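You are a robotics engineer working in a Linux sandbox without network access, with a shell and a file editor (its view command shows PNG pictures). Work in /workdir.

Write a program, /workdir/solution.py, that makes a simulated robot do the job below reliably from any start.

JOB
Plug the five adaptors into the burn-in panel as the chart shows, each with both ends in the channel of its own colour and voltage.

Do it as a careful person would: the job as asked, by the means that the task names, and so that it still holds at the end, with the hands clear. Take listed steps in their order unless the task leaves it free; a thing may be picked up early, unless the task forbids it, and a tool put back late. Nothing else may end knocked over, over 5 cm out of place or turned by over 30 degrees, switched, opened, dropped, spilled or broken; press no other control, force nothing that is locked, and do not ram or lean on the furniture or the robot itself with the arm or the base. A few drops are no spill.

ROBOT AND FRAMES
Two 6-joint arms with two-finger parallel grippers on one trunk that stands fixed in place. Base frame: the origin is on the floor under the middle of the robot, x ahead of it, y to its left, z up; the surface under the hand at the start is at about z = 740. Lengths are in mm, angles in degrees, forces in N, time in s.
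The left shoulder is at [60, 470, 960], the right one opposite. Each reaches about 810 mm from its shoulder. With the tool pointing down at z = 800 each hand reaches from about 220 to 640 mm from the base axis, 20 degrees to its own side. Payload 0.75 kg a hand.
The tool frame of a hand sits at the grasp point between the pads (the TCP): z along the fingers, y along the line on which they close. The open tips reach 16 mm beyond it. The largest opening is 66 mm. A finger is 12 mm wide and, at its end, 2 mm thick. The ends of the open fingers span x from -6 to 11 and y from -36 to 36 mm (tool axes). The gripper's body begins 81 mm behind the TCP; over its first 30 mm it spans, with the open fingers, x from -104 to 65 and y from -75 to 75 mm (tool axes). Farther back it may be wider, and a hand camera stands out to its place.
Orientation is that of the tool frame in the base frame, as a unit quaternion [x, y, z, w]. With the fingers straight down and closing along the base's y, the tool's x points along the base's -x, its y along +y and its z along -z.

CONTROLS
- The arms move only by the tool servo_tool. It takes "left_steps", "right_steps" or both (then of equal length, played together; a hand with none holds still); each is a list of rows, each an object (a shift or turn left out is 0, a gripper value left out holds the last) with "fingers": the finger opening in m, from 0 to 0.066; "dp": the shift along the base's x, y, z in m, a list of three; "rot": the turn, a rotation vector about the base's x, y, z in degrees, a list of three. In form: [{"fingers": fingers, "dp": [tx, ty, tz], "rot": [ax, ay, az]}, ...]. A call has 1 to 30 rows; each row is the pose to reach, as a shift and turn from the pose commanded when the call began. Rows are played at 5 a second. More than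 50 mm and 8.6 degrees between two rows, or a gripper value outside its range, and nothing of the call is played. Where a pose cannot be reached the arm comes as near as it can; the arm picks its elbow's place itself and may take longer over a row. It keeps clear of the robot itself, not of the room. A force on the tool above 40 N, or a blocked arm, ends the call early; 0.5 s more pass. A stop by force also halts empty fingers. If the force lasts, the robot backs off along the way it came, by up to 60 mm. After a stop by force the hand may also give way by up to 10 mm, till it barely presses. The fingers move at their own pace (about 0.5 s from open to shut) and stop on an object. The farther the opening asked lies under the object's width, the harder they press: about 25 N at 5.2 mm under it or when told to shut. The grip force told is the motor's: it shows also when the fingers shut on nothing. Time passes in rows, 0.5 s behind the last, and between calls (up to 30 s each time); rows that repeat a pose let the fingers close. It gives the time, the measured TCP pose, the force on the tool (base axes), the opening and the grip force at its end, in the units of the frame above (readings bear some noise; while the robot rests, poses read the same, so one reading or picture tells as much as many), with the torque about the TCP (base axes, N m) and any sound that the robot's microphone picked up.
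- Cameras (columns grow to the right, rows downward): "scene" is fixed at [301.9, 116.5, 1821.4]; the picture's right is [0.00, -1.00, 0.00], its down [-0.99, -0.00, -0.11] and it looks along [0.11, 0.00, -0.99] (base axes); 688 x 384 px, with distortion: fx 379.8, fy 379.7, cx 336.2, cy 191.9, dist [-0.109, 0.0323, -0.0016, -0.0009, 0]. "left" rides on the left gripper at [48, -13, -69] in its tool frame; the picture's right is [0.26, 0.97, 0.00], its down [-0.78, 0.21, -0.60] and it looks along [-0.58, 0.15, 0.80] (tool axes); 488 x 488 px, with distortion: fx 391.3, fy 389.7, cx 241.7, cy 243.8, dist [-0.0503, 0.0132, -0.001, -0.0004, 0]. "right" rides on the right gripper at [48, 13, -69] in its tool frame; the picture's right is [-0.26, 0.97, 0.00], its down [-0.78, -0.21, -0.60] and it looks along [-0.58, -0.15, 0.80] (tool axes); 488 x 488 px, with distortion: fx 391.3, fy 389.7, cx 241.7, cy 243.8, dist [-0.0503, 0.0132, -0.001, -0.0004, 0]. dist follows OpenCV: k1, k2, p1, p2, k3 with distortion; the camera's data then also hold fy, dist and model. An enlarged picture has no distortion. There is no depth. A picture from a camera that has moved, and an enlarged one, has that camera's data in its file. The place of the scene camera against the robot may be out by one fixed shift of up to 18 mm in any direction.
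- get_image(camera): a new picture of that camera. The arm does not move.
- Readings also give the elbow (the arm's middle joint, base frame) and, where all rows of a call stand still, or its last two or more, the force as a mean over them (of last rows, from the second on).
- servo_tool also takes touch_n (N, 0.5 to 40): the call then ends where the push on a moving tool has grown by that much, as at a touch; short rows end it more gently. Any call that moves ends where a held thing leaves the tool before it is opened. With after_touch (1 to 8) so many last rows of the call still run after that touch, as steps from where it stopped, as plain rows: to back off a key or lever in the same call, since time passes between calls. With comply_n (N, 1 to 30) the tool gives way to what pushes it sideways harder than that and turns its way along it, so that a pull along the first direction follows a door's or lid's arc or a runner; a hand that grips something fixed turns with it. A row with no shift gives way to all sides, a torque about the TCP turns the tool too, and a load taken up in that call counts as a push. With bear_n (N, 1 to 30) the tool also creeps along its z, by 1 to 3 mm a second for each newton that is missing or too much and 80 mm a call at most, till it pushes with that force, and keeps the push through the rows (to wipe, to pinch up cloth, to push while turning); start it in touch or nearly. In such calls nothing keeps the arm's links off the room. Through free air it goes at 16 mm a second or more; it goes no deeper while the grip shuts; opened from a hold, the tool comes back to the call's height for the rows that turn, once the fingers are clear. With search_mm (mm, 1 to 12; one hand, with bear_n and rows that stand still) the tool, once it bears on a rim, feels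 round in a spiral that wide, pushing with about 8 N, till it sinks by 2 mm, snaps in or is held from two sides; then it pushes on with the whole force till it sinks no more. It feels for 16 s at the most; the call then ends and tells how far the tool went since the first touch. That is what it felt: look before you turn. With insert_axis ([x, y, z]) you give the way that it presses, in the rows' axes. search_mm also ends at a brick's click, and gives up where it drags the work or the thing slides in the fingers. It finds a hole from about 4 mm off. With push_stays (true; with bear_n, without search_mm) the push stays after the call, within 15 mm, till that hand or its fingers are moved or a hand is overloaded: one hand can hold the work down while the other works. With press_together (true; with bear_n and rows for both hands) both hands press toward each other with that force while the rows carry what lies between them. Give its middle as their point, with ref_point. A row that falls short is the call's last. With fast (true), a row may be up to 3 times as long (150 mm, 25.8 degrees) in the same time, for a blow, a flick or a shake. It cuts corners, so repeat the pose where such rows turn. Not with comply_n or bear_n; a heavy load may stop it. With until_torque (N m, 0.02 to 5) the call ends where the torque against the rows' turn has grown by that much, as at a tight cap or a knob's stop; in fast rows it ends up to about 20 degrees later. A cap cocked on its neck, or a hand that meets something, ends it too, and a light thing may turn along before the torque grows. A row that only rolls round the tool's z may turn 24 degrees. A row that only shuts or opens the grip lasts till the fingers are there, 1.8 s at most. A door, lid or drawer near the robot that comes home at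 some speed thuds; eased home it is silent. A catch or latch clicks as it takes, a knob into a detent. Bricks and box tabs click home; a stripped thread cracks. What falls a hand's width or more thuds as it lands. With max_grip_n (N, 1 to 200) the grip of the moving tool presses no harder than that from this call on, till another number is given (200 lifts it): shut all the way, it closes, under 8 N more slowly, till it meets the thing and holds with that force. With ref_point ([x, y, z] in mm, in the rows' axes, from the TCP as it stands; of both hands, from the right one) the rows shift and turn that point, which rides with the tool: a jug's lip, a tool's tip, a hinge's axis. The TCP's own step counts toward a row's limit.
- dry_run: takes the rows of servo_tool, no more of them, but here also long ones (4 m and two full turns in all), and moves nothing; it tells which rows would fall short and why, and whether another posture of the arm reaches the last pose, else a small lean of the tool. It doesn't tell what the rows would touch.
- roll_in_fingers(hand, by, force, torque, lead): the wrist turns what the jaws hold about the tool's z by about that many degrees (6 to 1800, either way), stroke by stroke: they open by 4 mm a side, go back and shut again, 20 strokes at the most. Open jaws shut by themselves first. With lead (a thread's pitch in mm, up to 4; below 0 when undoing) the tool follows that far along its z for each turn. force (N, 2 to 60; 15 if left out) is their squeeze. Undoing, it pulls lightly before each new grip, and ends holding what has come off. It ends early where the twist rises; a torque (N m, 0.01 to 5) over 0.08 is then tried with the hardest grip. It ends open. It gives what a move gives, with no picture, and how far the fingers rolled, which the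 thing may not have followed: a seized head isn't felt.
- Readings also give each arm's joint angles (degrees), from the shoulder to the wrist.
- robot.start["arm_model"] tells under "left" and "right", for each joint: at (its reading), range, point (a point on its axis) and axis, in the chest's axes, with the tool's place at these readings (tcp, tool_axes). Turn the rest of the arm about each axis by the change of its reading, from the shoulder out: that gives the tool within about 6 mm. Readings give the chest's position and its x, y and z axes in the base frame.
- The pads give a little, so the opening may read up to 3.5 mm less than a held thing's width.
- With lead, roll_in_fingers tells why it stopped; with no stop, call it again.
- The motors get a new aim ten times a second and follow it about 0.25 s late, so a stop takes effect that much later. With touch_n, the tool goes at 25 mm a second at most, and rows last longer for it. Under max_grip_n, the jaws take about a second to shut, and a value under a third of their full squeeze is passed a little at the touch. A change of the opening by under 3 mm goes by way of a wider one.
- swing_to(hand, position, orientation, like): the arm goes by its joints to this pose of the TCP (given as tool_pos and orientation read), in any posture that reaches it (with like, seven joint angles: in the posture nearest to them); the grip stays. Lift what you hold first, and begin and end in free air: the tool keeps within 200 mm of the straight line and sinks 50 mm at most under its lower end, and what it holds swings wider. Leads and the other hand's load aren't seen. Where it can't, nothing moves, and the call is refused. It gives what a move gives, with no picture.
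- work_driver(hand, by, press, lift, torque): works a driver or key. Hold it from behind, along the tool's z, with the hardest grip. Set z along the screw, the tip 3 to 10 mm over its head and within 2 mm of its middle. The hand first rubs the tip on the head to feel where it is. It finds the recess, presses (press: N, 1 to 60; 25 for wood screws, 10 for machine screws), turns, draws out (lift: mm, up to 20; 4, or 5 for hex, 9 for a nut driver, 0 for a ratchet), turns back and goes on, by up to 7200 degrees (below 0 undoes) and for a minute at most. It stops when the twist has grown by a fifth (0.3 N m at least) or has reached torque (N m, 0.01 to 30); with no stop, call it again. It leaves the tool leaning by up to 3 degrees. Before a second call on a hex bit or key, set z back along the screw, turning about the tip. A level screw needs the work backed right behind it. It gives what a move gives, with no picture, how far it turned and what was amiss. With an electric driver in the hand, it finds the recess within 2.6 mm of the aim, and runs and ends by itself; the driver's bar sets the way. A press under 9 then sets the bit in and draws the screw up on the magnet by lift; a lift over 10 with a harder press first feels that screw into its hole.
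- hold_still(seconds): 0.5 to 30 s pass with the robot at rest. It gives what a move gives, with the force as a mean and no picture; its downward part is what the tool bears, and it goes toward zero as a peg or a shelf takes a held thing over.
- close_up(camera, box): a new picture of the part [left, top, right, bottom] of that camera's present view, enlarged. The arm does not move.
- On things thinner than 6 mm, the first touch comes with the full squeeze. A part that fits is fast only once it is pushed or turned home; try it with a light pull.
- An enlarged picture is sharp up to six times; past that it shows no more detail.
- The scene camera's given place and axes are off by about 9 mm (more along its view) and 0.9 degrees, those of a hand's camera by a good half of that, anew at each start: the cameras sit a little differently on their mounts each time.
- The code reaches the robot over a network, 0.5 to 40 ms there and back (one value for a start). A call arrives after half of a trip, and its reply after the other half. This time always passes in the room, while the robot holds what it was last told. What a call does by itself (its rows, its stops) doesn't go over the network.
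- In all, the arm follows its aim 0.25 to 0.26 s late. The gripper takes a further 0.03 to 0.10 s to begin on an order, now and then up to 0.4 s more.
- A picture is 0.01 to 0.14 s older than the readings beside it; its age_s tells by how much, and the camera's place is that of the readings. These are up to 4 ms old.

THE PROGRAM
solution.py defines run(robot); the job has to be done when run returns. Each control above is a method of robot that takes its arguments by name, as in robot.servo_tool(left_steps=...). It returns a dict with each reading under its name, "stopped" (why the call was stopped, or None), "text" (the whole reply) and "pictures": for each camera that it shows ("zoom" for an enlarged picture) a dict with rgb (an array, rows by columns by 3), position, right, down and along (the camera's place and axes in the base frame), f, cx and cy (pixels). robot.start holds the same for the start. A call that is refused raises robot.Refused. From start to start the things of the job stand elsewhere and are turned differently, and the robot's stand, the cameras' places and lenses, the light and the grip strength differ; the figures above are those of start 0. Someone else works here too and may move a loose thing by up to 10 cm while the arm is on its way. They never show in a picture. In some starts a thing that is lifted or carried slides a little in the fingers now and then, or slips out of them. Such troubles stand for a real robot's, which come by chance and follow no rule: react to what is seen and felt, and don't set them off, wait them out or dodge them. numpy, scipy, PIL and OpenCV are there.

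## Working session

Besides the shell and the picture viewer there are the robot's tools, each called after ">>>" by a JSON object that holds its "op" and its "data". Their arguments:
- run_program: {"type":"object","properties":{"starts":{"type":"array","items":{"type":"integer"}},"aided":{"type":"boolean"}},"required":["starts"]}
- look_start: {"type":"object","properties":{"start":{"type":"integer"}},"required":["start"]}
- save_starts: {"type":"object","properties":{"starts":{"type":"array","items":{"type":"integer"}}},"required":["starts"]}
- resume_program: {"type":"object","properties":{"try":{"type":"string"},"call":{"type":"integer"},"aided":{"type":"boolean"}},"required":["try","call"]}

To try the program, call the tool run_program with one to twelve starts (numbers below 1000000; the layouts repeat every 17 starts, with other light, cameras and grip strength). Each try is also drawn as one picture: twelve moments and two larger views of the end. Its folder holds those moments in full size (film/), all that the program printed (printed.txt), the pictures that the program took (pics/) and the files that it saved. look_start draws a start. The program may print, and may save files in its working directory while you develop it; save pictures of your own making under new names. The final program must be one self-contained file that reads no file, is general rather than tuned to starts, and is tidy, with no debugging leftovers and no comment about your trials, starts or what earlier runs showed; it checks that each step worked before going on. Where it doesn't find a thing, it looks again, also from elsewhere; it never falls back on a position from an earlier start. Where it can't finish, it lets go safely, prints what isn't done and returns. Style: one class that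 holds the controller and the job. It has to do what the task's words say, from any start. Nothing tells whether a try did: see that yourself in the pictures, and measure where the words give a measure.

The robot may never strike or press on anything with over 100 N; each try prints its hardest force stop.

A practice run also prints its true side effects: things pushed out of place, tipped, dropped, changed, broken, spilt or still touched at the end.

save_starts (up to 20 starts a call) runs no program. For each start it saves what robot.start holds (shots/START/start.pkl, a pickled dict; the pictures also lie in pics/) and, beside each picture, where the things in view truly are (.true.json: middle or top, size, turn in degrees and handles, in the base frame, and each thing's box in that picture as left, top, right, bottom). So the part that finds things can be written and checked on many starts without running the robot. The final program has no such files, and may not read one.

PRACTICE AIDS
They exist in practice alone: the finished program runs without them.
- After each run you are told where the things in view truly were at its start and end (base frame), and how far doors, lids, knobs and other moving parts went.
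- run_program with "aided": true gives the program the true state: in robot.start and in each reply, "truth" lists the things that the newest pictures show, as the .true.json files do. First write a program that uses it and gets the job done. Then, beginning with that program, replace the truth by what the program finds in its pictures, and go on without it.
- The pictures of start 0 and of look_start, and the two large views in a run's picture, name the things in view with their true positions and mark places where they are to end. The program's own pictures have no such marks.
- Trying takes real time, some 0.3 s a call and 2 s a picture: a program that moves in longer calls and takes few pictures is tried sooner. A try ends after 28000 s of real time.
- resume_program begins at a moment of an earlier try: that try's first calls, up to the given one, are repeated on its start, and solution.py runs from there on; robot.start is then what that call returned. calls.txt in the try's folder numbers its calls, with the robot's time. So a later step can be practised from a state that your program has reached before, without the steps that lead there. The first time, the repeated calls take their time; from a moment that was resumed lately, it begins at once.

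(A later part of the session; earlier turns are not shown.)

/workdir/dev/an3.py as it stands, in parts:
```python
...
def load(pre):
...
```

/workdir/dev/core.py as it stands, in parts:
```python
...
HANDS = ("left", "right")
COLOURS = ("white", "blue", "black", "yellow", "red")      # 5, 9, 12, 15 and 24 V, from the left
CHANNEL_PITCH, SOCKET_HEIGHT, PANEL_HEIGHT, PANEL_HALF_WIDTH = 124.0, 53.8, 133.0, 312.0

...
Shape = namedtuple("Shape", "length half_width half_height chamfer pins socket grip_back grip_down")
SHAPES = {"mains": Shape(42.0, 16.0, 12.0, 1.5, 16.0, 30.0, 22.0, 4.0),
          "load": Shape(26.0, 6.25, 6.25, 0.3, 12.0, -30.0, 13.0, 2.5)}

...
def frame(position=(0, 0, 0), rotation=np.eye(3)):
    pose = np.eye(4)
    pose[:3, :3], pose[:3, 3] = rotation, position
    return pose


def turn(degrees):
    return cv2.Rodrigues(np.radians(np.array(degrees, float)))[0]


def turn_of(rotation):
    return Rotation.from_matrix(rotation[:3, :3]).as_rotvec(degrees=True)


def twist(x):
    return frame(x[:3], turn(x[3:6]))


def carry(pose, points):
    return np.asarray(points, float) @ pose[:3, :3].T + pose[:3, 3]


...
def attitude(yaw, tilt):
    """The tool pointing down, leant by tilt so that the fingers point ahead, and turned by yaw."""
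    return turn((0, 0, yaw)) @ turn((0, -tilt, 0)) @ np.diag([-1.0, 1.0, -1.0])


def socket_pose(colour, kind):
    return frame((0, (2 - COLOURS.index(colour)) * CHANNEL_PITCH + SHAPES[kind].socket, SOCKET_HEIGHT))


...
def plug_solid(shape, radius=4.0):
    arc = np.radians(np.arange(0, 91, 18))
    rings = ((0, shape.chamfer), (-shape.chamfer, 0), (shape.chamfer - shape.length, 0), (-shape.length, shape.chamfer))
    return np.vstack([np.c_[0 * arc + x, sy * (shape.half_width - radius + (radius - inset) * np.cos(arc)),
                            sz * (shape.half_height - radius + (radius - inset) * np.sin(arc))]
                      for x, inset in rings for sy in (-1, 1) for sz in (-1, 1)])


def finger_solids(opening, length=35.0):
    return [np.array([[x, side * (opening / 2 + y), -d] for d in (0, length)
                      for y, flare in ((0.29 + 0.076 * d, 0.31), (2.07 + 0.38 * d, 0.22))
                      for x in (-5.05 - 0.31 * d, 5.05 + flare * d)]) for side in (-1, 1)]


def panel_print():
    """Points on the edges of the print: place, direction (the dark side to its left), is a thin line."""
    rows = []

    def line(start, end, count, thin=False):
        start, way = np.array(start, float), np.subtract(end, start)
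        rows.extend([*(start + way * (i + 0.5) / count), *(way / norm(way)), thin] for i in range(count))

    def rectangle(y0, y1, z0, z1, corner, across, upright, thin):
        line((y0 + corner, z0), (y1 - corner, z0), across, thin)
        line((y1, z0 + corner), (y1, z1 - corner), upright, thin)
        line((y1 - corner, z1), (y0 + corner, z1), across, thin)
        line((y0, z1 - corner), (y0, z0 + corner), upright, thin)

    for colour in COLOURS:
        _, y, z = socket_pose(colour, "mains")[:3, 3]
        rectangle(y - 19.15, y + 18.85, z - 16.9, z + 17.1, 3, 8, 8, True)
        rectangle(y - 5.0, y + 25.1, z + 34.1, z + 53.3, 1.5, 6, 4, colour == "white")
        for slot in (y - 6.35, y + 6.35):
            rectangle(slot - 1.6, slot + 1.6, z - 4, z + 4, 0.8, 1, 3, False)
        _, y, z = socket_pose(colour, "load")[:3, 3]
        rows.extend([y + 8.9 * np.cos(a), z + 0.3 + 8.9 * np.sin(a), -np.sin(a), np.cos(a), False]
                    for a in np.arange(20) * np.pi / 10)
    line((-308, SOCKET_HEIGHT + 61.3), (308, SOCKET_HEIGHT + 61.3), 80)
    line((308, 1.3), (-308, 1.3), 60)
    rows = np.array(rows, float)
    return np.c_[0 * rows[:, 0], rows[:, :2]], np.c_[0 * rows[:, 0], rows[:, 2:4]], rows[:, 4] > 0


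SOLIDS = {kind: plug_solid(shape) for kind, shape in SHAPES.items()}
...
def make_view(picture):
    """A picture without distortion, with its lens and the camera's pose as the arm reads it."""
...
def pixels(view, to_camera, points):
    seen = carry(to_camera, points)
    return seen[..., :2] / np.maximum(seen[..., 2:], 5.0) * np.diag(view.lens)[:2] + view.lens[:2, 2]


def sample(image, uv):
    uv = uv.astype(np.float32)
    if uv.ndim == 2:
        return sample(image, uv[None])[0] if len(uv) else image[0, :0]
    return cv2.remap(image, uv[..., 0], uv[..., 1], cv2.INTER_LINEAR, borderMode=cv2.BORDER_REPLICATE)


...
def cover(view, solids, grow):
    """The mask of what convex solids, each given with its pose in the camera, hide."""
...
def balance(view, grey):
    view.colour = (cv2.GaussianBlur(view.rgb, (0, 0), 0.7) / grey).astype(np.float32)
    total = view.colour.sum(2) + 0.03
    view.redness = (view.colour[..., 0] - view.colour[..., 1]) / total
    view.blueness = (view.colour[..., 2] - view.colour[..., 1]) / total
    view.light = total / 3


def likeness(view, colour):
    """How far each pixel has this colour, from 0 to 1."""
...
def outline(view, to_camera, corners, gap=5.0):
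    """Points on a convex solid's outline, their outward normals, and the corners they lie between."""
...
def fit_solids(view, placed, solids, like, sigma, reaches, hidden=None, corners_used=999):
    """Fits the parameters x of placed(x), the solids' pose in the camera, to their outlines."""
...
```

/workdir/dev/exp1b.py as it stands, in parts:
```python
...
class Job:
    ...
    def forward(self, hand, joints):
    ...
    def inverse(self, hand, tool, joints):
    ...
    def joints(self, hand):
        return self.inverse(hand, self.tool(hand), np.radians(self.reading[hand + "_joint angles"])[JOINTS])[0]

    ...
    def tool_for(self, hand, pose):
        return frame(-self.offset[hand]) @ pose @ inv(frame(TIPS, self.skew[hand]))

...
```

View /workdir/v/a.png

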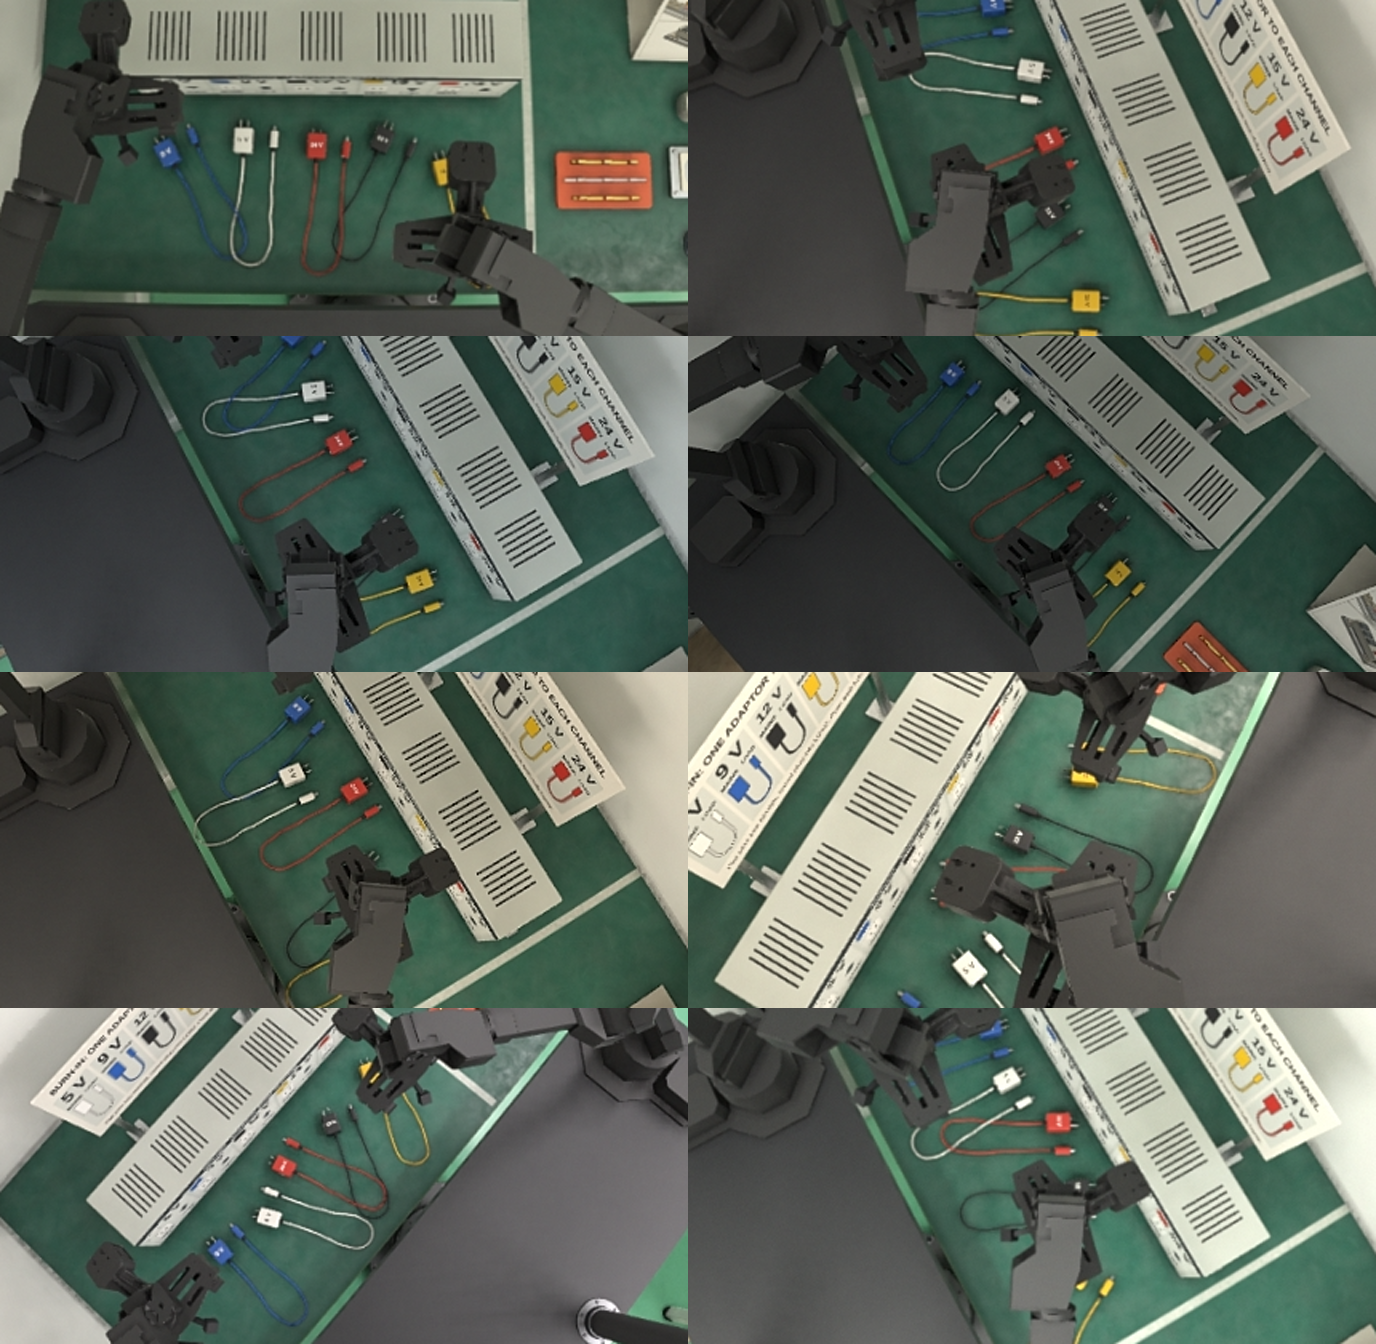

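View /workdir/runs/011_start5/film.png

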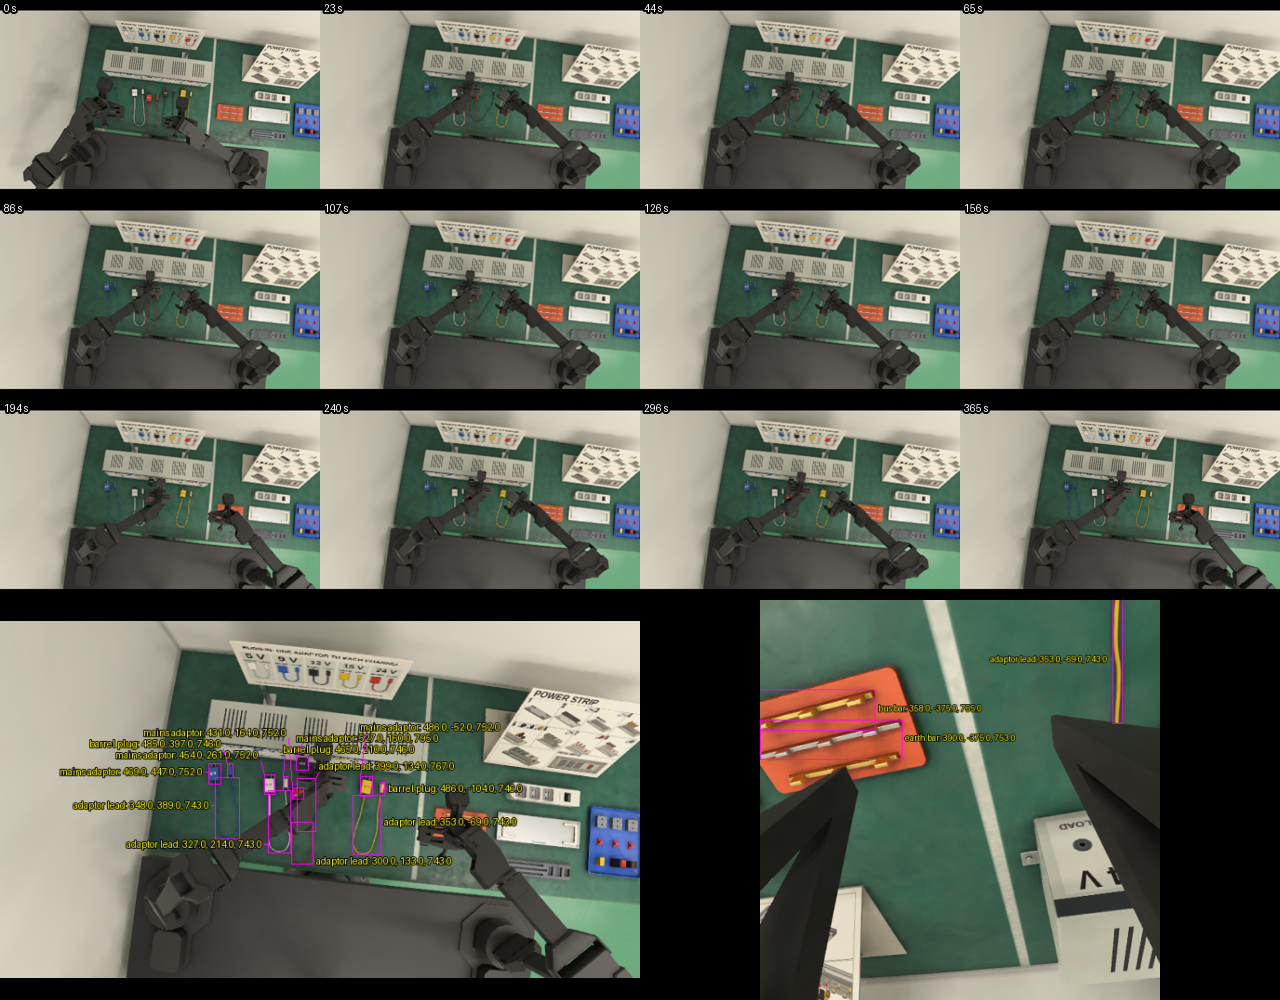

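```bash
cd /workdir/dev; python - <<'E'
import json,glob
for s in (0,5):
  t=json.load(open(glob.glob(f'../shots/{s}/pics/*scene*.true.json')[0]))
  t=t if isinstance(t,list) else t.get('things',t)
  for o in t:
    print({k:v for k,v in o.items() if k not in('box',)}) if s==5 or 'barrel' in str(o) else None
E
```

```text
{'name': 'barrel plug', 'centre': [464.0, 212.0, 746.0], 'size': [13.0, 13.0, 38.0], 'yaw': -93.0, 'tilt': 90, 'foot_top_z': [740.0, 753.0]}
{'name': 'barrel plug', 'centre': [468.0, 357.0, 746.0], 'size': [13.0, 13.0, 38.0], 'yaw': -65.0, 'tilt': 90, 'foot_top_z': [740.0, 753.0]}
{'name': 'barrel plug', 'centre': [446.0, -28.0, 746.0], 'size': [13.0, 13.0, 38.0], 'yaw': -116.0, 'tilt': 90, 'foot_top_z': [740.0, 753.0]}
{'name': 'barrel plug', 'centre': [427.0, -131.0, 746.0], 'size': [13.0, 13.0, 38.0], 'yaw': -76.0, 'tilt': 90, 'foot_top_z': [740.0, 753.0]}
{'name': 'barrel plug', 'centre': [447.0, 86.0, 746.0], 'size': [13.0, 13.0, 38.0], 'yaw': -97.0, 'tilt': 90, 'foot_top_z': [740.0, 753.0]}
{'name': 'adaptor lead', 'centre': [327.0, 214.0, 743.0], 'corners': [[440.0, 206.0, 746.0], [418.0, 255.0, 752.0], [244.0, 224.0, 742.0], [253.0, 179.0, 742.0]], 'top_z': 752.0}
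{'name': 'mains adaptor', 'centre': [454.0, 261.0, 752.0], 'size': [32.0, 24.0, 58.0], 'yaw': -82.0, 'tilt': 90, 'foot_top_z': [740.0, 764.0]}
{'name': 'barrel plug', 'centre': [465.0, 210.0, 746.0], 'size': [13.0, 13.0, 38.0], 'yaw': -82.0, 'tilt': 90, 'foot_top_z': [740.0, 753.0]}
{'name': 'adaptor lead', 'centre': [348.0, 389.0, 743.0], 'corners': [[460.0, 391.0, 746.0], [434.0, 438.0, 752.0], [262.0, 391.0, 742.0], [279.0, 349.0, 742.0]], 'top_z': 752.0}
{'name': 'mains adaptor', 'centre': [469.0, 447.0, 752.0], 'size': [32.0, 24.0, 58.0], 'yaw': -76.0, 'tilt': 90, 'foot_top_z': [740.0, 764.0]}
{'name': 'barrel plug', 'centre': [485.0, 397.0, 746.0], 'size': [13.0, 13.0, 38.0], 'yaw': -76.0, 'tilt': 90, 'foot_top_z': [740.0, 753.0]}
{'name': 'adaptor lead', 'centre': [342.0, 30.0, 743.0], 'corners': [[453.0, 10.0, 746.0], [437.0, 61.0, 752.0], [261.0, 49.0, 742.0], [265.0, 3.0, 742.0]], 'top_z': 752.0}
{'name': 'mains adaptor', 'centre': [473.0, 62.0, 752.0], 'size': [32.0, 24.0, 58.0], 'yaw': -88.0, 'tilt': 90, 'foot_top_z': [740.0, 764.0]}
{'name': 'barrel plug', 'centre': [479.0, 11.0, 746.0], 'size': [13.0, 13.0, 38.0], 'yaw': -88.0, 'tilt': 90, 'foot_top_z': [740.0, 753.0]}
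{'name': 'adaptor lead', 'centre': [353.0, -69.0, 743.0], 'corners': [[451.0, -49.0, 752.0], [280.0, -36.0, 742.0], [271.0, -83.0, 742.0], [461.0, -102.0, 746.0]], 'top_z': 752.0}
{'name': 'mains adaptor', 'centre': [486.0, -52.0, 752.0], 'size': [32.0, 24.0, 58.0], 'yaw': -94.0, 'tilt': 90, 'foot_top_z': [740.0, 764.0]}
{'name': 'barrel plug', 'centre': [486.0, -104.0, 746.0], 'size': [13.0, 13.0, 38.0], 'yaw': -94.0, 'tilt': 90, 'foot_top_z': [740.0, 753.0]}
{'name': 'adaptor lead', 'centre': [300.0, 133.0, 743.0], 'corners': [[411.0, 112.0, 746.0], [395.0, 163.0, 752.0], [216.0, 155.0, 742.0], [220.0, 111.0, 742.0]], 'top_z': 752.0}
{'name': 'mains adaptor', 'centre': [431.0, 164.0, 752.0], 'size': [32.0, 24.0, 58.0], 'yaw': -88.0, 'tilt': 90, 'foot_top_z': [740.0, 764.0]}
{'name': 'barrel plug', 'centre': [436.0, 112.0, 746.0], 'size': [13.0, 13.0, 38.0], 'yaw': -88.0, 'tilt': 90, 'foot_top_z': [740.0, 753.0]}
```

```bash
cd /workdir/dev; cat > an5.py <<'E'
exec(open('core.py').read())
import pickle,glob
np.set_printoptions(suppress=True,precision=2,linewidth=220)
def getlog(pre): return pickle.load(open(sorted(glob.glob('../runs/'+pre+'*'))[-1]+'/log.pkl','rb'))
def viewof(e):
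    v=make_view(e['pic']); v.camera=e['camera']; balance(v,e['grey']); return v
def draw(v,to_cam,solids,im=None,col=(255,0,255),s=1):
    im=cv2.resize((255*(v.rgb.clip(0,255)/255)**.6)[:,:,::-1].astype(np.uint8),None,fx=s,fy=s,interpolation=cv2.INTER_CUBIC) if im is None else im
    for sol in solids:
        for u in pixels(v,to_cam,outline(v,to_cam,sol,6)[0]): cv2.circle(im,tuple(int(round(a*s+(s-1)/2)) for a in u),1,col,-1)
    return im
if __name__=='__main__':
    L=getlog('011'); ims=[]
    V=[viewof(L[i]) for i in (37,35)]
    S=socket_pose('black','load')
    for v in V:
        sol=plug_solid(Shape(28,6.25,6.25,.3,10,0,0,0))
        f=fit_solids(v,lambda x:inv(v.camera)@S@frame(x),[sol],likeness(v,'black'),[1,1,1],(6,4,3)); print(f.x,f.share,v.rgb.shape)
        ims.append(cv2.rotate(draw(v,inv(v.camera)@S@frame(f.x),[sol]),cv2.ROTATE_180))
    v=viewof(L[27]); P=L[27]['poses']['left']@L[25]['held'][0]
    a=np.arange(16)*np.pi/8; pin=np.vstack([np.c_[0*a+x,2.75*np.cos(a),2.75*np.sin(a)] for x in (1,11)])
    ims.append(cv2.rotate(draw(v,inv(v.camera)@P,[sol+[1,0,0],pin]),cv2.ROTATE_180))
    cv2.imwrite('../v/a.png',np.hstack([cv2.resize(i,(560,560)) for i in ims]))
E
python an5.py
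```

```text
[-0.25 -0.01 -0.72] 0.25 (488, 488, 3)
[1.16 0.01 0.37] 0.4444444444444444 (488, 488, 3)
```

View /workdir/v/a.png

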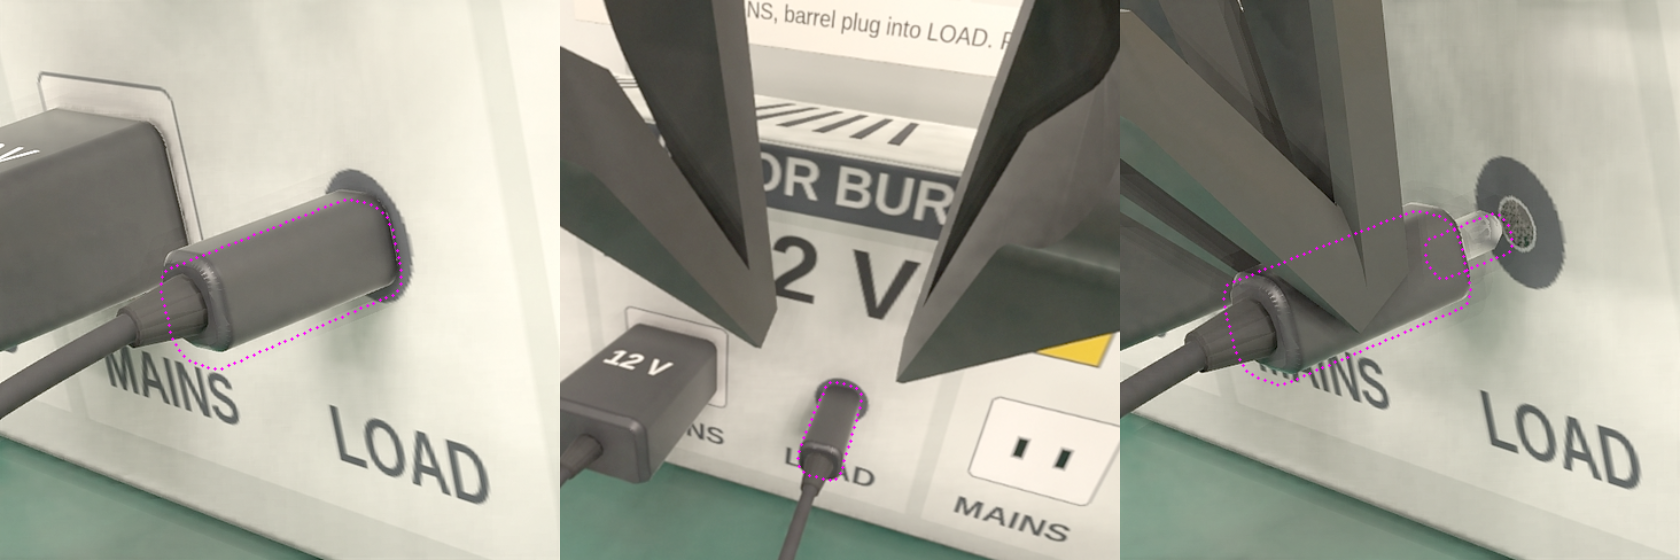

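```bash
cd /workdir/dev; python - <<'E'
s=open('core.py').read()
s=s.replace("124.0, 53.8, 133.0, 312.0","124.0, 54.6, 133.0, 312.0").replace("line((308, 1.3), (-308, 1.3), 60)","line((308, SOCKET_HEIGHT - 52.5), (-308, SOCKET_HEIGHT - 52.5), 60)")
s=s.replace('Shape(26.0, 6.25, 6.25, 0.3, 12.0, -30.0, 13.0, 2.5)','Shape(28.0, 6.4, 6.4, 1.0, 10.0, -30.0, 14.0, 2.5)')
open('core.py','w').write(s)
E
cat > an6.py <<'E'
from an5 import *
ims=[]
for pre,ids in (('011',(3,4,6,13,22,23,25,32)),('009',(4,6,9))):
  L=getlog(pre)
  for i in ids:
    e=L[i]; v=viewof(e); held,kind=e['held']; sh=SHAPES[kind]; to_hand=inv(e['mount'])
    if kind=='load': held=held@frame((1,0,0))
    hid=cover(v,[(to_hand,s) for s in finger_solids(e['opening'],70)],3)
    c=frame((-sh.grip_back,0,0))
    for start in ([0,0,0],[3,-3,6],[-3,3,-6]):
        h0=held@c@twist([start[0],0,start[1],0,start[2],0])@inv(c)
        pl=lambda x: to_hand@h0@c@twist(x)@inv(c)
        f=fit_solids(v,pl,[SOLIDS[kind]],likeness(v,'black'),[4,.5,4,.7,6,.7],(24,18,12,8,5,3,2),hid)
        d=inv(held)@inv(to_hand)@pl(f.x); tip=carry(d,[sh.pins,0,0])-[sh.pins,0,0]
        print(pre,i,e['tag'],'tip',tip,'rot',turn_of(d),f.count,round(f.share,2),round(f.shown,2),np.sqrt(np.diag(f.spread))[[0,2,4]])
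        if start[0]==0: ims.append(cv2.resize(cv2.rotate(draw(v,pl(f.x),[SOLIDS[kind]]),cv2.ROTATE_180)[140:440,100:400],(380,380)))
cv2.imwrite('../v/a.png',np.vstack([np.hstack(ims[:4]),np.hstack(ims[4:8])]))
E
python an6.py
```

```text
011 3 gripped tip [-3.28  0.26 -1.62] rot [ 0.35  5.12 -0.17] 55 0.63 0.69 [0.59 0.52 0.9 ]
011 3 gripped tip [-3.19  0.26 -1.61] rot [ 0.37  5.02 -0.21] 55 0.64 0.69 [0.65 0.46 0.92]
011 3 gripped tip [-3.37  0.23 -1.63] rot [ 0.37  5.25 -0.17] 55 0.63 0.69 [0.53 0.57 0.89]
011 4 carried tip [ 0.37  0.26 -0.47] rot [-0.13 -1.03  0.32] 78 0.89 0.72 [0.14 0.13 0.31]
011 4 carried tip [ 0.37  0.26 -0.47] rot [-0.13 -1.03  0.32] 78 0.89 0.72 [0.15 0.12 0.31]
011 4 carried tip [ 0.37  0.26 -0.46] rot [-0.13 -1.03  0.32] 78 0.89 0.72 [0.13 0.15 0.31]
011 6 before tip [ 0.46  0.4  -0.74] rot [-0.03 -0.82  0.41] 79 0.89 0.73 [0.13 0.12 0.3 ]
011 6 before tip [ 0.46  0.4  -0.75] rot [-0.03 -0.81  0.41] 79 0.89 0.73 [0.14 0.11 0.3 ]
011 6 before tip [ 0.45  0.4  -0.73] rot [-0.03 -0.83  0.41] 79 0.89 0.73 [0.12 0.13 0.3 ]
011 13 in tip [-0.6   0.23 -1.9 ] rot [-0.09 -0.14  0.26] 58 0.64 0.73 [0.13 0.13 0.35]
011 13 in tip [-0.59  0.24 -1.91] rot [-0.08 -0.13  0.27] 58 0.64 0.73 [0.14 0.12 0.35]
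011 13 in tip [-3.8   0.21 10.62] rot [ -0.02 -14.22   0.18] 61 0.63 0.73 [0.14 0.22 0.77]
011 22 gripped tip [ 4.1  -0.27 -1.31] rot [-0.02 -2.94  0.44] 19 0.61 0.53 [1.61 1.08 2.11]
011 22 gripped tip [ 4.61 -0.18 -1.41] rot [-0.01 -3.51  0.49] 19 0.61 0.53 [1.6  0.86 2.05]
011 22 gripped tip [ 3.63 -0.36 -1.21] rot [-0.02 -2.44  0.36] 20 0.65 0.53 [1.46 1.22 2.04]
011 23 carried tip [ 2.16  0.12 -0.46] rot [-0.   -1.83  0.02] 22 0.73 0.52 [0.73 0.54 1.24]
011 23 carried tip [ 2.25  0.16 -0.56] rot [ 0.01 -1.74  0.05] 22 0.73 0.52 [0.79 0.46 1.25]
011 23 carried tip [ 2.04  0.08 -0.39] rot [-0.01 -1.78 -0.  ] 22 0.73 0.52 [0.72 0.64 1.27]
011 25 before tip [ 2.34 -0.01 -1.49] rot [-0.01 -0.33 -0.26] 20 0.67 0.52 [0.81 0.58 1.22]
011 25 before tip [ 2.43  0.   -1.62] rot [ 0.02 -0.12 -0.27] 19 0.61 0.53 [0.84 0.49 1.26]
011 25 before tip [1.96 0.24 3.43] rot [ 0.07 -9.27  0.02] 16 0.5 0.52 [0.67 0.68 2.02]
011 32 in tip [0.79 0.11 4.05] rot [ 0.1  -8.97 -0.12] 20 0.61 0.53 [0.66 0.48 1.4 ]
011 32 in tip [ 1.29  0.15 -4.13] rot [-0.05  5.26  0.  ] 14 0.47 0.54 [0.83 0.94 5.34]
011 32 in tip [0.69 0.13 4.53] rot [ 0.06 -9.85 -0.08] 19 0.59 0.52 [0.62 0.55 1.5 ]
009 4 carried tip [1.55 0.53 0.1 ] rot [ 0.06 -1.14  0.62] 85 0.94 0.74 [0.12 0.12 0.29]
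009 4 carried tip [1.55 0.53 0.1 ] rot [ 0.07 -1.13  0.62] 85 0.94 0.74 [0.13 0.1  0.29]
009 4 carried tip [1.55 0.52 0.11] rot [ 0.05 -1.16  0.61] 84 0.94 0.73 [0.11 0.13 0.29]
009 6 before tip [ 1.51  0.32 -0.19] rot [-0.09 -0.73  0.34] 82 0.91 0.74 [0.13 0.13 0.3 ]
009 6 before tip [ 1.52  0.31 -0.2 ] rot [-0.09 -0.73  0.34] 82 0.91 0.74 [0.15 0.11 0.3 ]
009 6 before tip [ 1.51  0.31 -0.19] rot [-0.09 -0.73  0.34] 82 0.91 0.74 [0.12 0.14 0.3 ]
009 9 in tip [-1.77  0.67  6.59] rot [ -0.4  -10.62   0.9 ] 68 0.7 0.75 [0.12 0.15 0.53]
009 9 in tip [-1.75  0.74  6.56] rot [ -0.39 -10.62   0.98] 68 0.71 0.74 [0.14 0.14 0.54]
009 9 in tip [-1.78  0.66  6.61] rot [ -0.42 -10.64   0.89] 68 0.7 0.75 [0.11 0.16 0.53]
```

View /workdir/v/a.png

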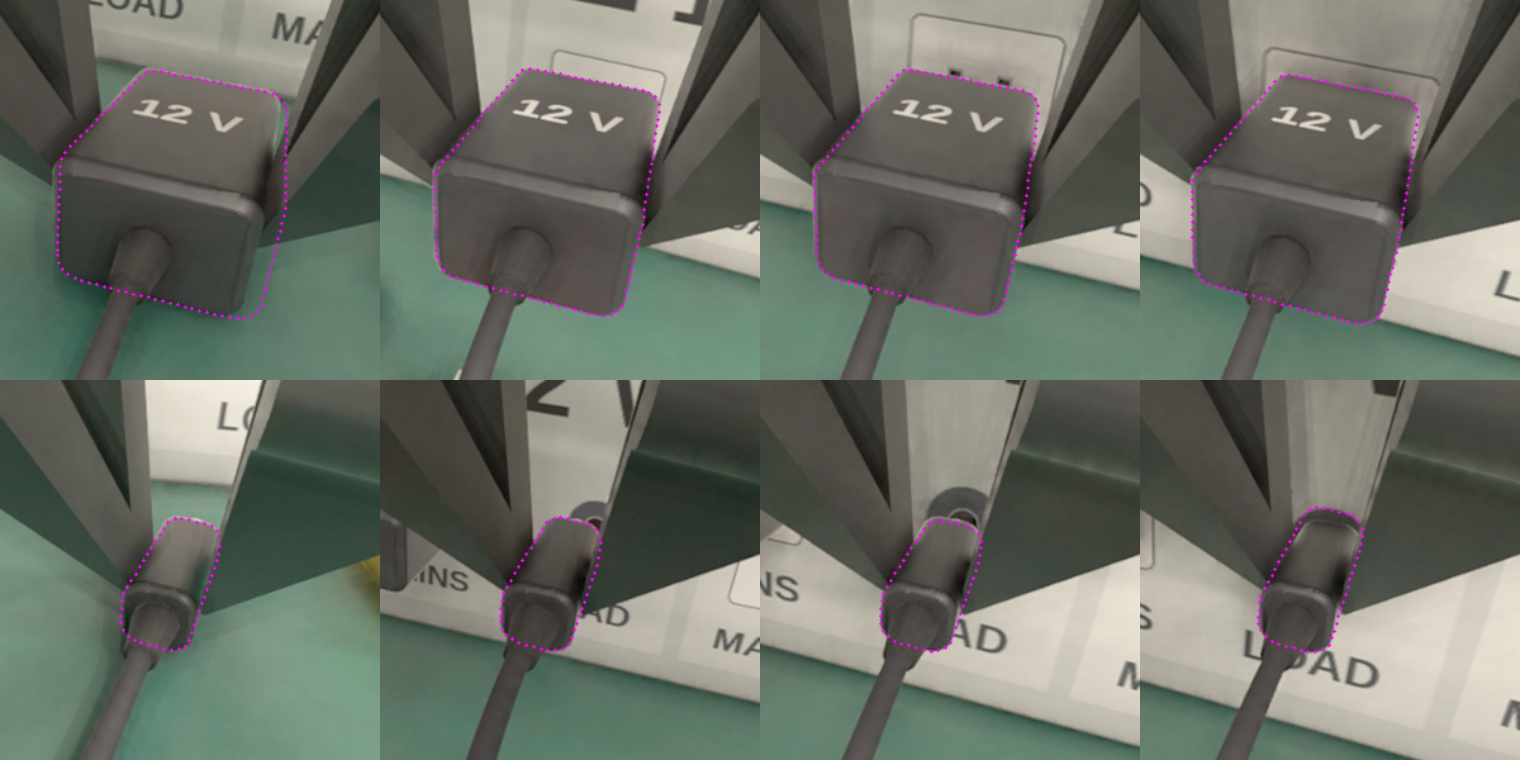

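```bash
cd /workdir/dev; cat > an7.py <<'E'
exec(open('core.py').read()); exec(open('exp1b.py').read())
np.set_printoptions(suppress=True,precision=0,linewidth=220)
st=pickle.load(open('../shots/0/start.pkl','rb')); j=Job(SimpleNamespace(start=st))
for h in HANDS: j.offset[h]=np.array([-540,-130,-740.]); j.skew[h]=np.eye(3); print(np.degrees(j.model[h].limits).T)
def path(h,pose):
    q=j.joints(h); a=j.forward(h,q)[0]; b=j.tool_for(h,pose); r=turn_of(b@inv(a)); m=999
    for t in np.linspace(0,1,20): q,e=j.inverse(h,frame(a[:3,3]*(1-t)+b[:3,3]*t,turn(r*t)@a[:3,:3]),q)
    return np.degrees(q),round(e,1)
for h,c,k in [('left',c,k) for c in COLOURS[:4] for k in SHAPES]+[('right',c,k) for c in COLOURS[3:] for k in SHAPES]:
    print(h,c,k,*[f'{t}:{path(h,socket_pose(c,k)@frame((-SHAPES[k].grip_back,0,-3),attitude(0,t)))[0]}' for t in (15,22,30,38)])
for y in (250,330,400):
  for x in (-140,-60):
    for yaw in (-35,0,35): print(x,y,yaw,*[f'{t}:{path("left",frame((x,y-130+50,5),attitude(yaw,t)))[0][3:]}' for t in (5,15,22,30,38)])
E
python an7.py; python - <<'E'
import os; os.chdir('/workdir/dev')
exec(open('core.py').read())
import pickle
ims=[]
for s in (0,2,6,7,9,12):
    st=pickle.load(open(f'../shots/{s}/start.pkl','rb')); v=make_view(st['pictures']['scene'])
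    X,Y=np.meshgrid(np.arange(700,180,-2.),np.arange(700,-500,-2.),indexing='ij')
    im=sample(v.rgb,pixels(v,inv(v.read),np.dstack([X,Y,0*X+740]))).astype(np.uint8)[:,:,::-1].copy()
    for y in (500,-200,-300): cv2.line(im,((700-y)//2,0),((700-y)//2,300),(255,0,255),1)
    ims.append(im)
cv2.imwrite('../v/a.png',np.vstack([np.hstack(ims[i:i+2]) for i in (0,2,4)]))
E
```

```text
[[-175. -104.    2. -175. -105. -175.]
 [ 175.   70.  178.  175.  126.  175.]]
[[-175. -104.    2. -175. -105. -175.]
 [ 175.   70.  178.  175.  126.  175.]]
left white mains 15:[  9.  26. 106.  -4.  33.  12.] 22:[  9.  24. 112.  -9.  22.  17.] 30:[ 10.  22. 119. -29.  10.  37.] 38:[  11.   22.  125. -123.    8.  132.]
left white load 15:[ 16.  29. 100.  -7.  36.  22.] 22:[ 17.  27. 107. -15.  26.  30.] 30:[ 19.  25. 113. -36.  16.  52.] 38:[ 20.  25. 119. -92.  12. 108.]
left blue mains 15:[ 25.  31.  96. -10.  39.  32.] 22:[ 26.  29. 103. -19.  30.  41.] 30:[ 28.  27. 109. -40.  21.  63.] 38:[ 30.  27. 115. -77.  18. 101.]
left blue load 15:[ 31.  37.  86. -11.  45.  38.] 22:[ 32.  34.  93. -20.  36.  47.] 30:[ 34.  33.  99. -37.  28.  64.] 38:[ 36.  32. 105. -64.  24.  92.]
left black mains 15:[ 37.  42.  76. -12.  51.  44.] 22:[ 39.  39.  83. -21.  42.  53.] 30:[ 41.  37.  90. -35.  35.  68.] 38:[ 44.  37.  95. -56.  31.  88.]
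left black load 15:[ 42.  51.  58. -11.  60.  47.] 22:[ 44.  48.  67. -19.  51.  54.] 30:[ 46.  45.  74. -32.  43.  66.] 38:[ 48.  44.  80. -48.  38.  82.]
left yellow mains 15:[ 47.  64.  33. -11.  73.  49.] 22:[ 49.  58.  47. -19.  62.  56.] 30:[ 51.  54.  57. -29.  53.  65.] 38:[ 53.  52.  64. -42.  47.  78.]
left yellow load 15:[ 50.  68.  26. -11.  76.  52.] 22:[ 52.  72.  19. -17.  76.  54.] 30:[ 54.  69.  28. -26.  67.  60.] 38:[ 56.  68.  31. -35.  62.  68.]
right yellow mains 15:[ 51.  67.  27. -11.  75.  53.] 22:[ 53.  83.  -3. -17.  86.  52.] 30:[ 55.  78.  10. -25.  76.  58.] 38:[ 57.  72.  24. -35.  66.  67.]
right yellow load 15:[ 47.  74.  14. -11.  83.  48.] 22:[ 49.  63.  36. -18.  67.  54.] 30:[ 51.  58.  49. -28.  56.  63.] 38:[ 53.  55.  57. -40.  50.  75.]
right red mains 15:[ 43.  52.  57. -12.  61.  48.] 22:[ 45.  48.  65. -20.  52.  55.] 30:[ 47.  46.  73. -32.  44.  67.] 38:[ 50.  45.  79. -47.  40.  83.]
right red load 15:[ 38.  45.  71. -11.  53.  44.] 22:[ 40.  42.  78. -20.  44.  52.] 30:[ 42.  40.  85. -34.  37.  66.] 38:[ 44.  39.  91. -53.  32.  86.]
-140 250 -35 5:[  1.  32. -10.] 15:[  9.  16. -18.] 22:[ 39.   6. -48.] 30:[ 146.   10. -157.] 38:[ 161.   24. -173.]
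-140 250 0 5:[-4. 32. 31.] 15:[-22.  20.  51.] 22:[-53.  15.  83.] 30:[-98.  17. 130.] 38:[-121.   27.  156.]
-140 250 35 5:[-8. 36. 70.] 15:[-27.  32.  92.] 22:[-41.  33. 108.] 30:[-56.  36. 125.] 38:[-66.  42. 139.]
-60 250 -35 5:[  2.  41. -15.] 15:[  9.  26. -22.] 22:[ 22.  16. -36.] 30:[ 79.   8. -94.] 38:[ 137.   16. -152.]
-60 250 0 5:[-3. 41. 25.] 15:[-14.  28.  36.] 22:[-31.  19.  54.] 30:[-72.  14.  97.] 38:[-113.   20.  139.]
-60 250 35 5:[-6. 44. 63.] 15:[-22.  39.  79.] 22:[-35.  37.  93.] 30:[-50.  38. 110.] 38:[-63.  41. 125.]
-140 330 -35 5:[  4.  29. -24.] 15:[ 23.  15. -45.] 22:[ 68.  10. -92.] 30:[ 122.   16. -148.] 38:[ 138.   29. -168.]
-140 330 0 5:[-3. 28. 18.] 15:[-18.  14.  35.] 22:[-70.   7.  87.] 30:[-136.   15.  155.] 38:[-149.   29.  171.]
-140 330 35 5:[-8. 31. 58.] 15:[-31.  25.  85.] 22:[-51.  25. 108.] 30:[-71.  29. 131.] 38:[-84.  36. 148.]
-60 330 -35 5:[  3.  38. -26.] 15:[ 16.  25. -40.] 22:[ 37.  17. -61.] 30:[  83.   15. -109.] 38:[ 118.   22. -146.]
-60 330 0 5:[-2. 38. 14.] 15:[-9. 23. 22.] 22:[-26.  13.  39.] 30:[-102.    8.  116.] 38:[-145.   19.  160.]
-60 330 35 5:[-6. 40. 53.] 15:[-23.  32.  71.] 22:[-39.  29.  89.] 30:[-60.  30. 112.] 38:[-77.  34. 131.]
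-140 400 -35 5:[  6.  28. -38.] 15:[ 31.  18. -66.] 22:[  66.   15. -103.] 30:[ 101.   21. -142.] 38:[ 117.   31. -162.]
-140 400 0 5:[-1. 27.  4.] 15:[-5. 11.  9.] 22:[-96.   2. 100.] 30:[-170.   15.  175.] 38:[-173.   30.  178.]
-140 400 35 5:[-7. 29. 46.] 15:[-32.  20.  74.] 22:[-61.  19. 106.] 30:[-89.  23. 138.] 38:[-104.   32.  157.]
-60 400 -35 5:[  4.  38. -37.] 15:[ 20.  26. -54.] 22:[ 42.  21. -77.] 30:[  75.   20. -112.] 38:[ 101.   26. -141.]
-60 400 0 5:[-0. 37.  3.] 15:[-2. 21.  5.] 22:[-8. 10. 10.] 30:[-156.    4.  159.] 38:[-172.   19.  176.]
-60 400 35 5:[-5. 38. 43.] 15:[-22.  28.  61.] 22:[-42.  24.  82.] 30:[-70.  24. 112.] 38:[-92.  29. 137.]
```

View /workdir/v/a.png

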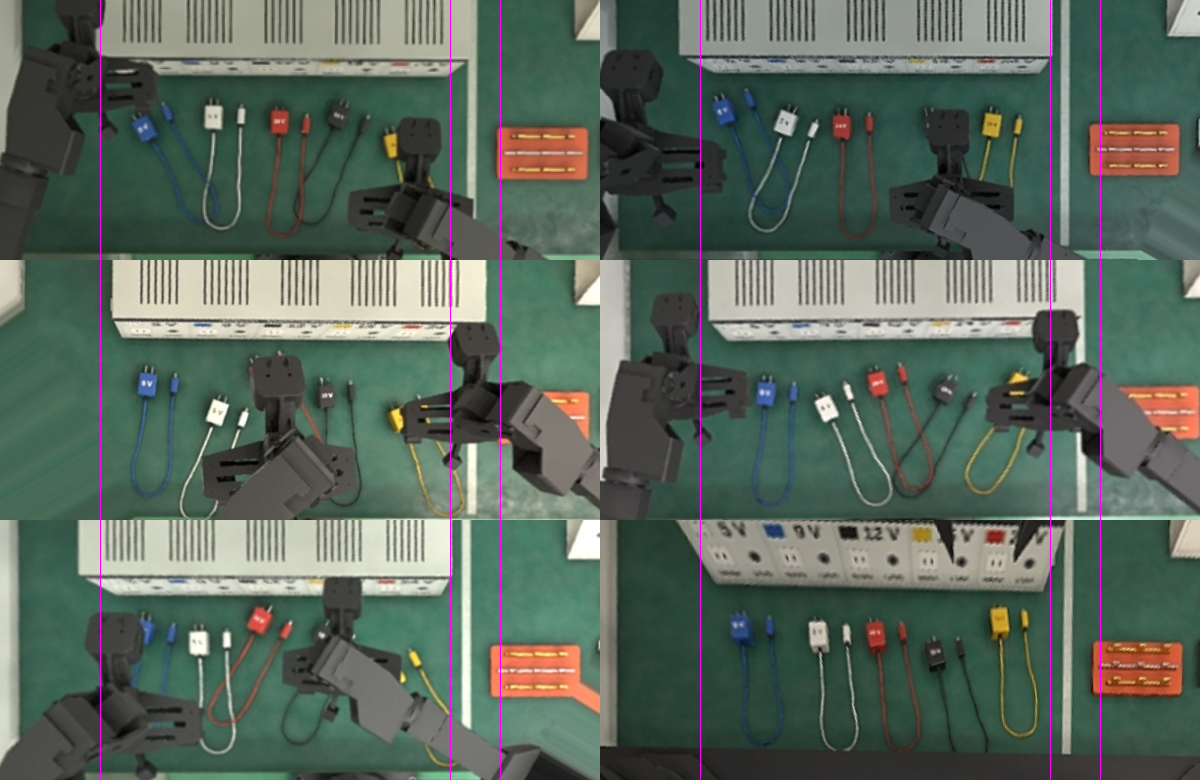

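```bash
cd /workdir; df -h . | tail -1; ls runs/011_start5/pics | head -8; cat runs/011_start5/pics/$(ls runs/011_start5/pics | grep json | sed -n 5p) | head -c 700; du -sh runs/011_start5; ls -la --time-style=full-iso runs/011_start5 | head; ls -la --time-style=full-iso solution.py
```

```text
/dev/vda        252G  2.2G   79G   3% /
000_left.json
000_left.png
000_right.json
000_right.png
000_scene.json
000_scene.png
002_left.json
002_left.png
{"position": [384.4, 42.7, 839.9], "right": [-0.2478, 0.9631, -0.1048], "down": [0.4171, 0.2038, 0.8857], "along": [0.8744, 0.1758, -0.4522], "f": 391.3, "cx": 241.7, "cy": 243.8, "fy": 389.7, "dist": [-0.0503, 0.0132, -0.001, -0.0004, 0], "model": "radial", "age_s": 0.021}42M	runs/011_start5
total 28592
drwxr-xr-x  4 agent agent     4096 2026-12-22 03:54:03.001915911 +0000 .
drwxr-xr-x 12 agent agent     4096 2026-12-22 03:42:18.017882208 +0000 ..
-rw-r--r--  1 agent agent    10723 1970-01-01 00:00:00.000000000 +0000 calls.txt
drwxr-xr-x  2 agent agent     4096 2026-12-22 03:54:02.797915901 +0000 film
-rw-r--r--  1 agent agent  1146866 1970-01-01 00:00:00.000000000 +0000 film.png
-rw-r--r--  1 agent agent 27183828 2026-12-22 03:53:41.517914884 +0000 log.pkl
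drwxr-xr-x  2 agent agent     4096 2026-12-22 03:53:38.773841066 +0000 pics
-rw-r--r--  1 agent agent    11963 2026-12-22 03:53:41.517914884 +0000 printed.txt
-rw-r--r--  1 agent agent   867831 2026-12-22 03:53:41.501914883 +0000 rec.pkl
-rw-r--r-- 1 agent agent 34122 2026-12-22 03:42:01.010180508 +0000 solution.py
```

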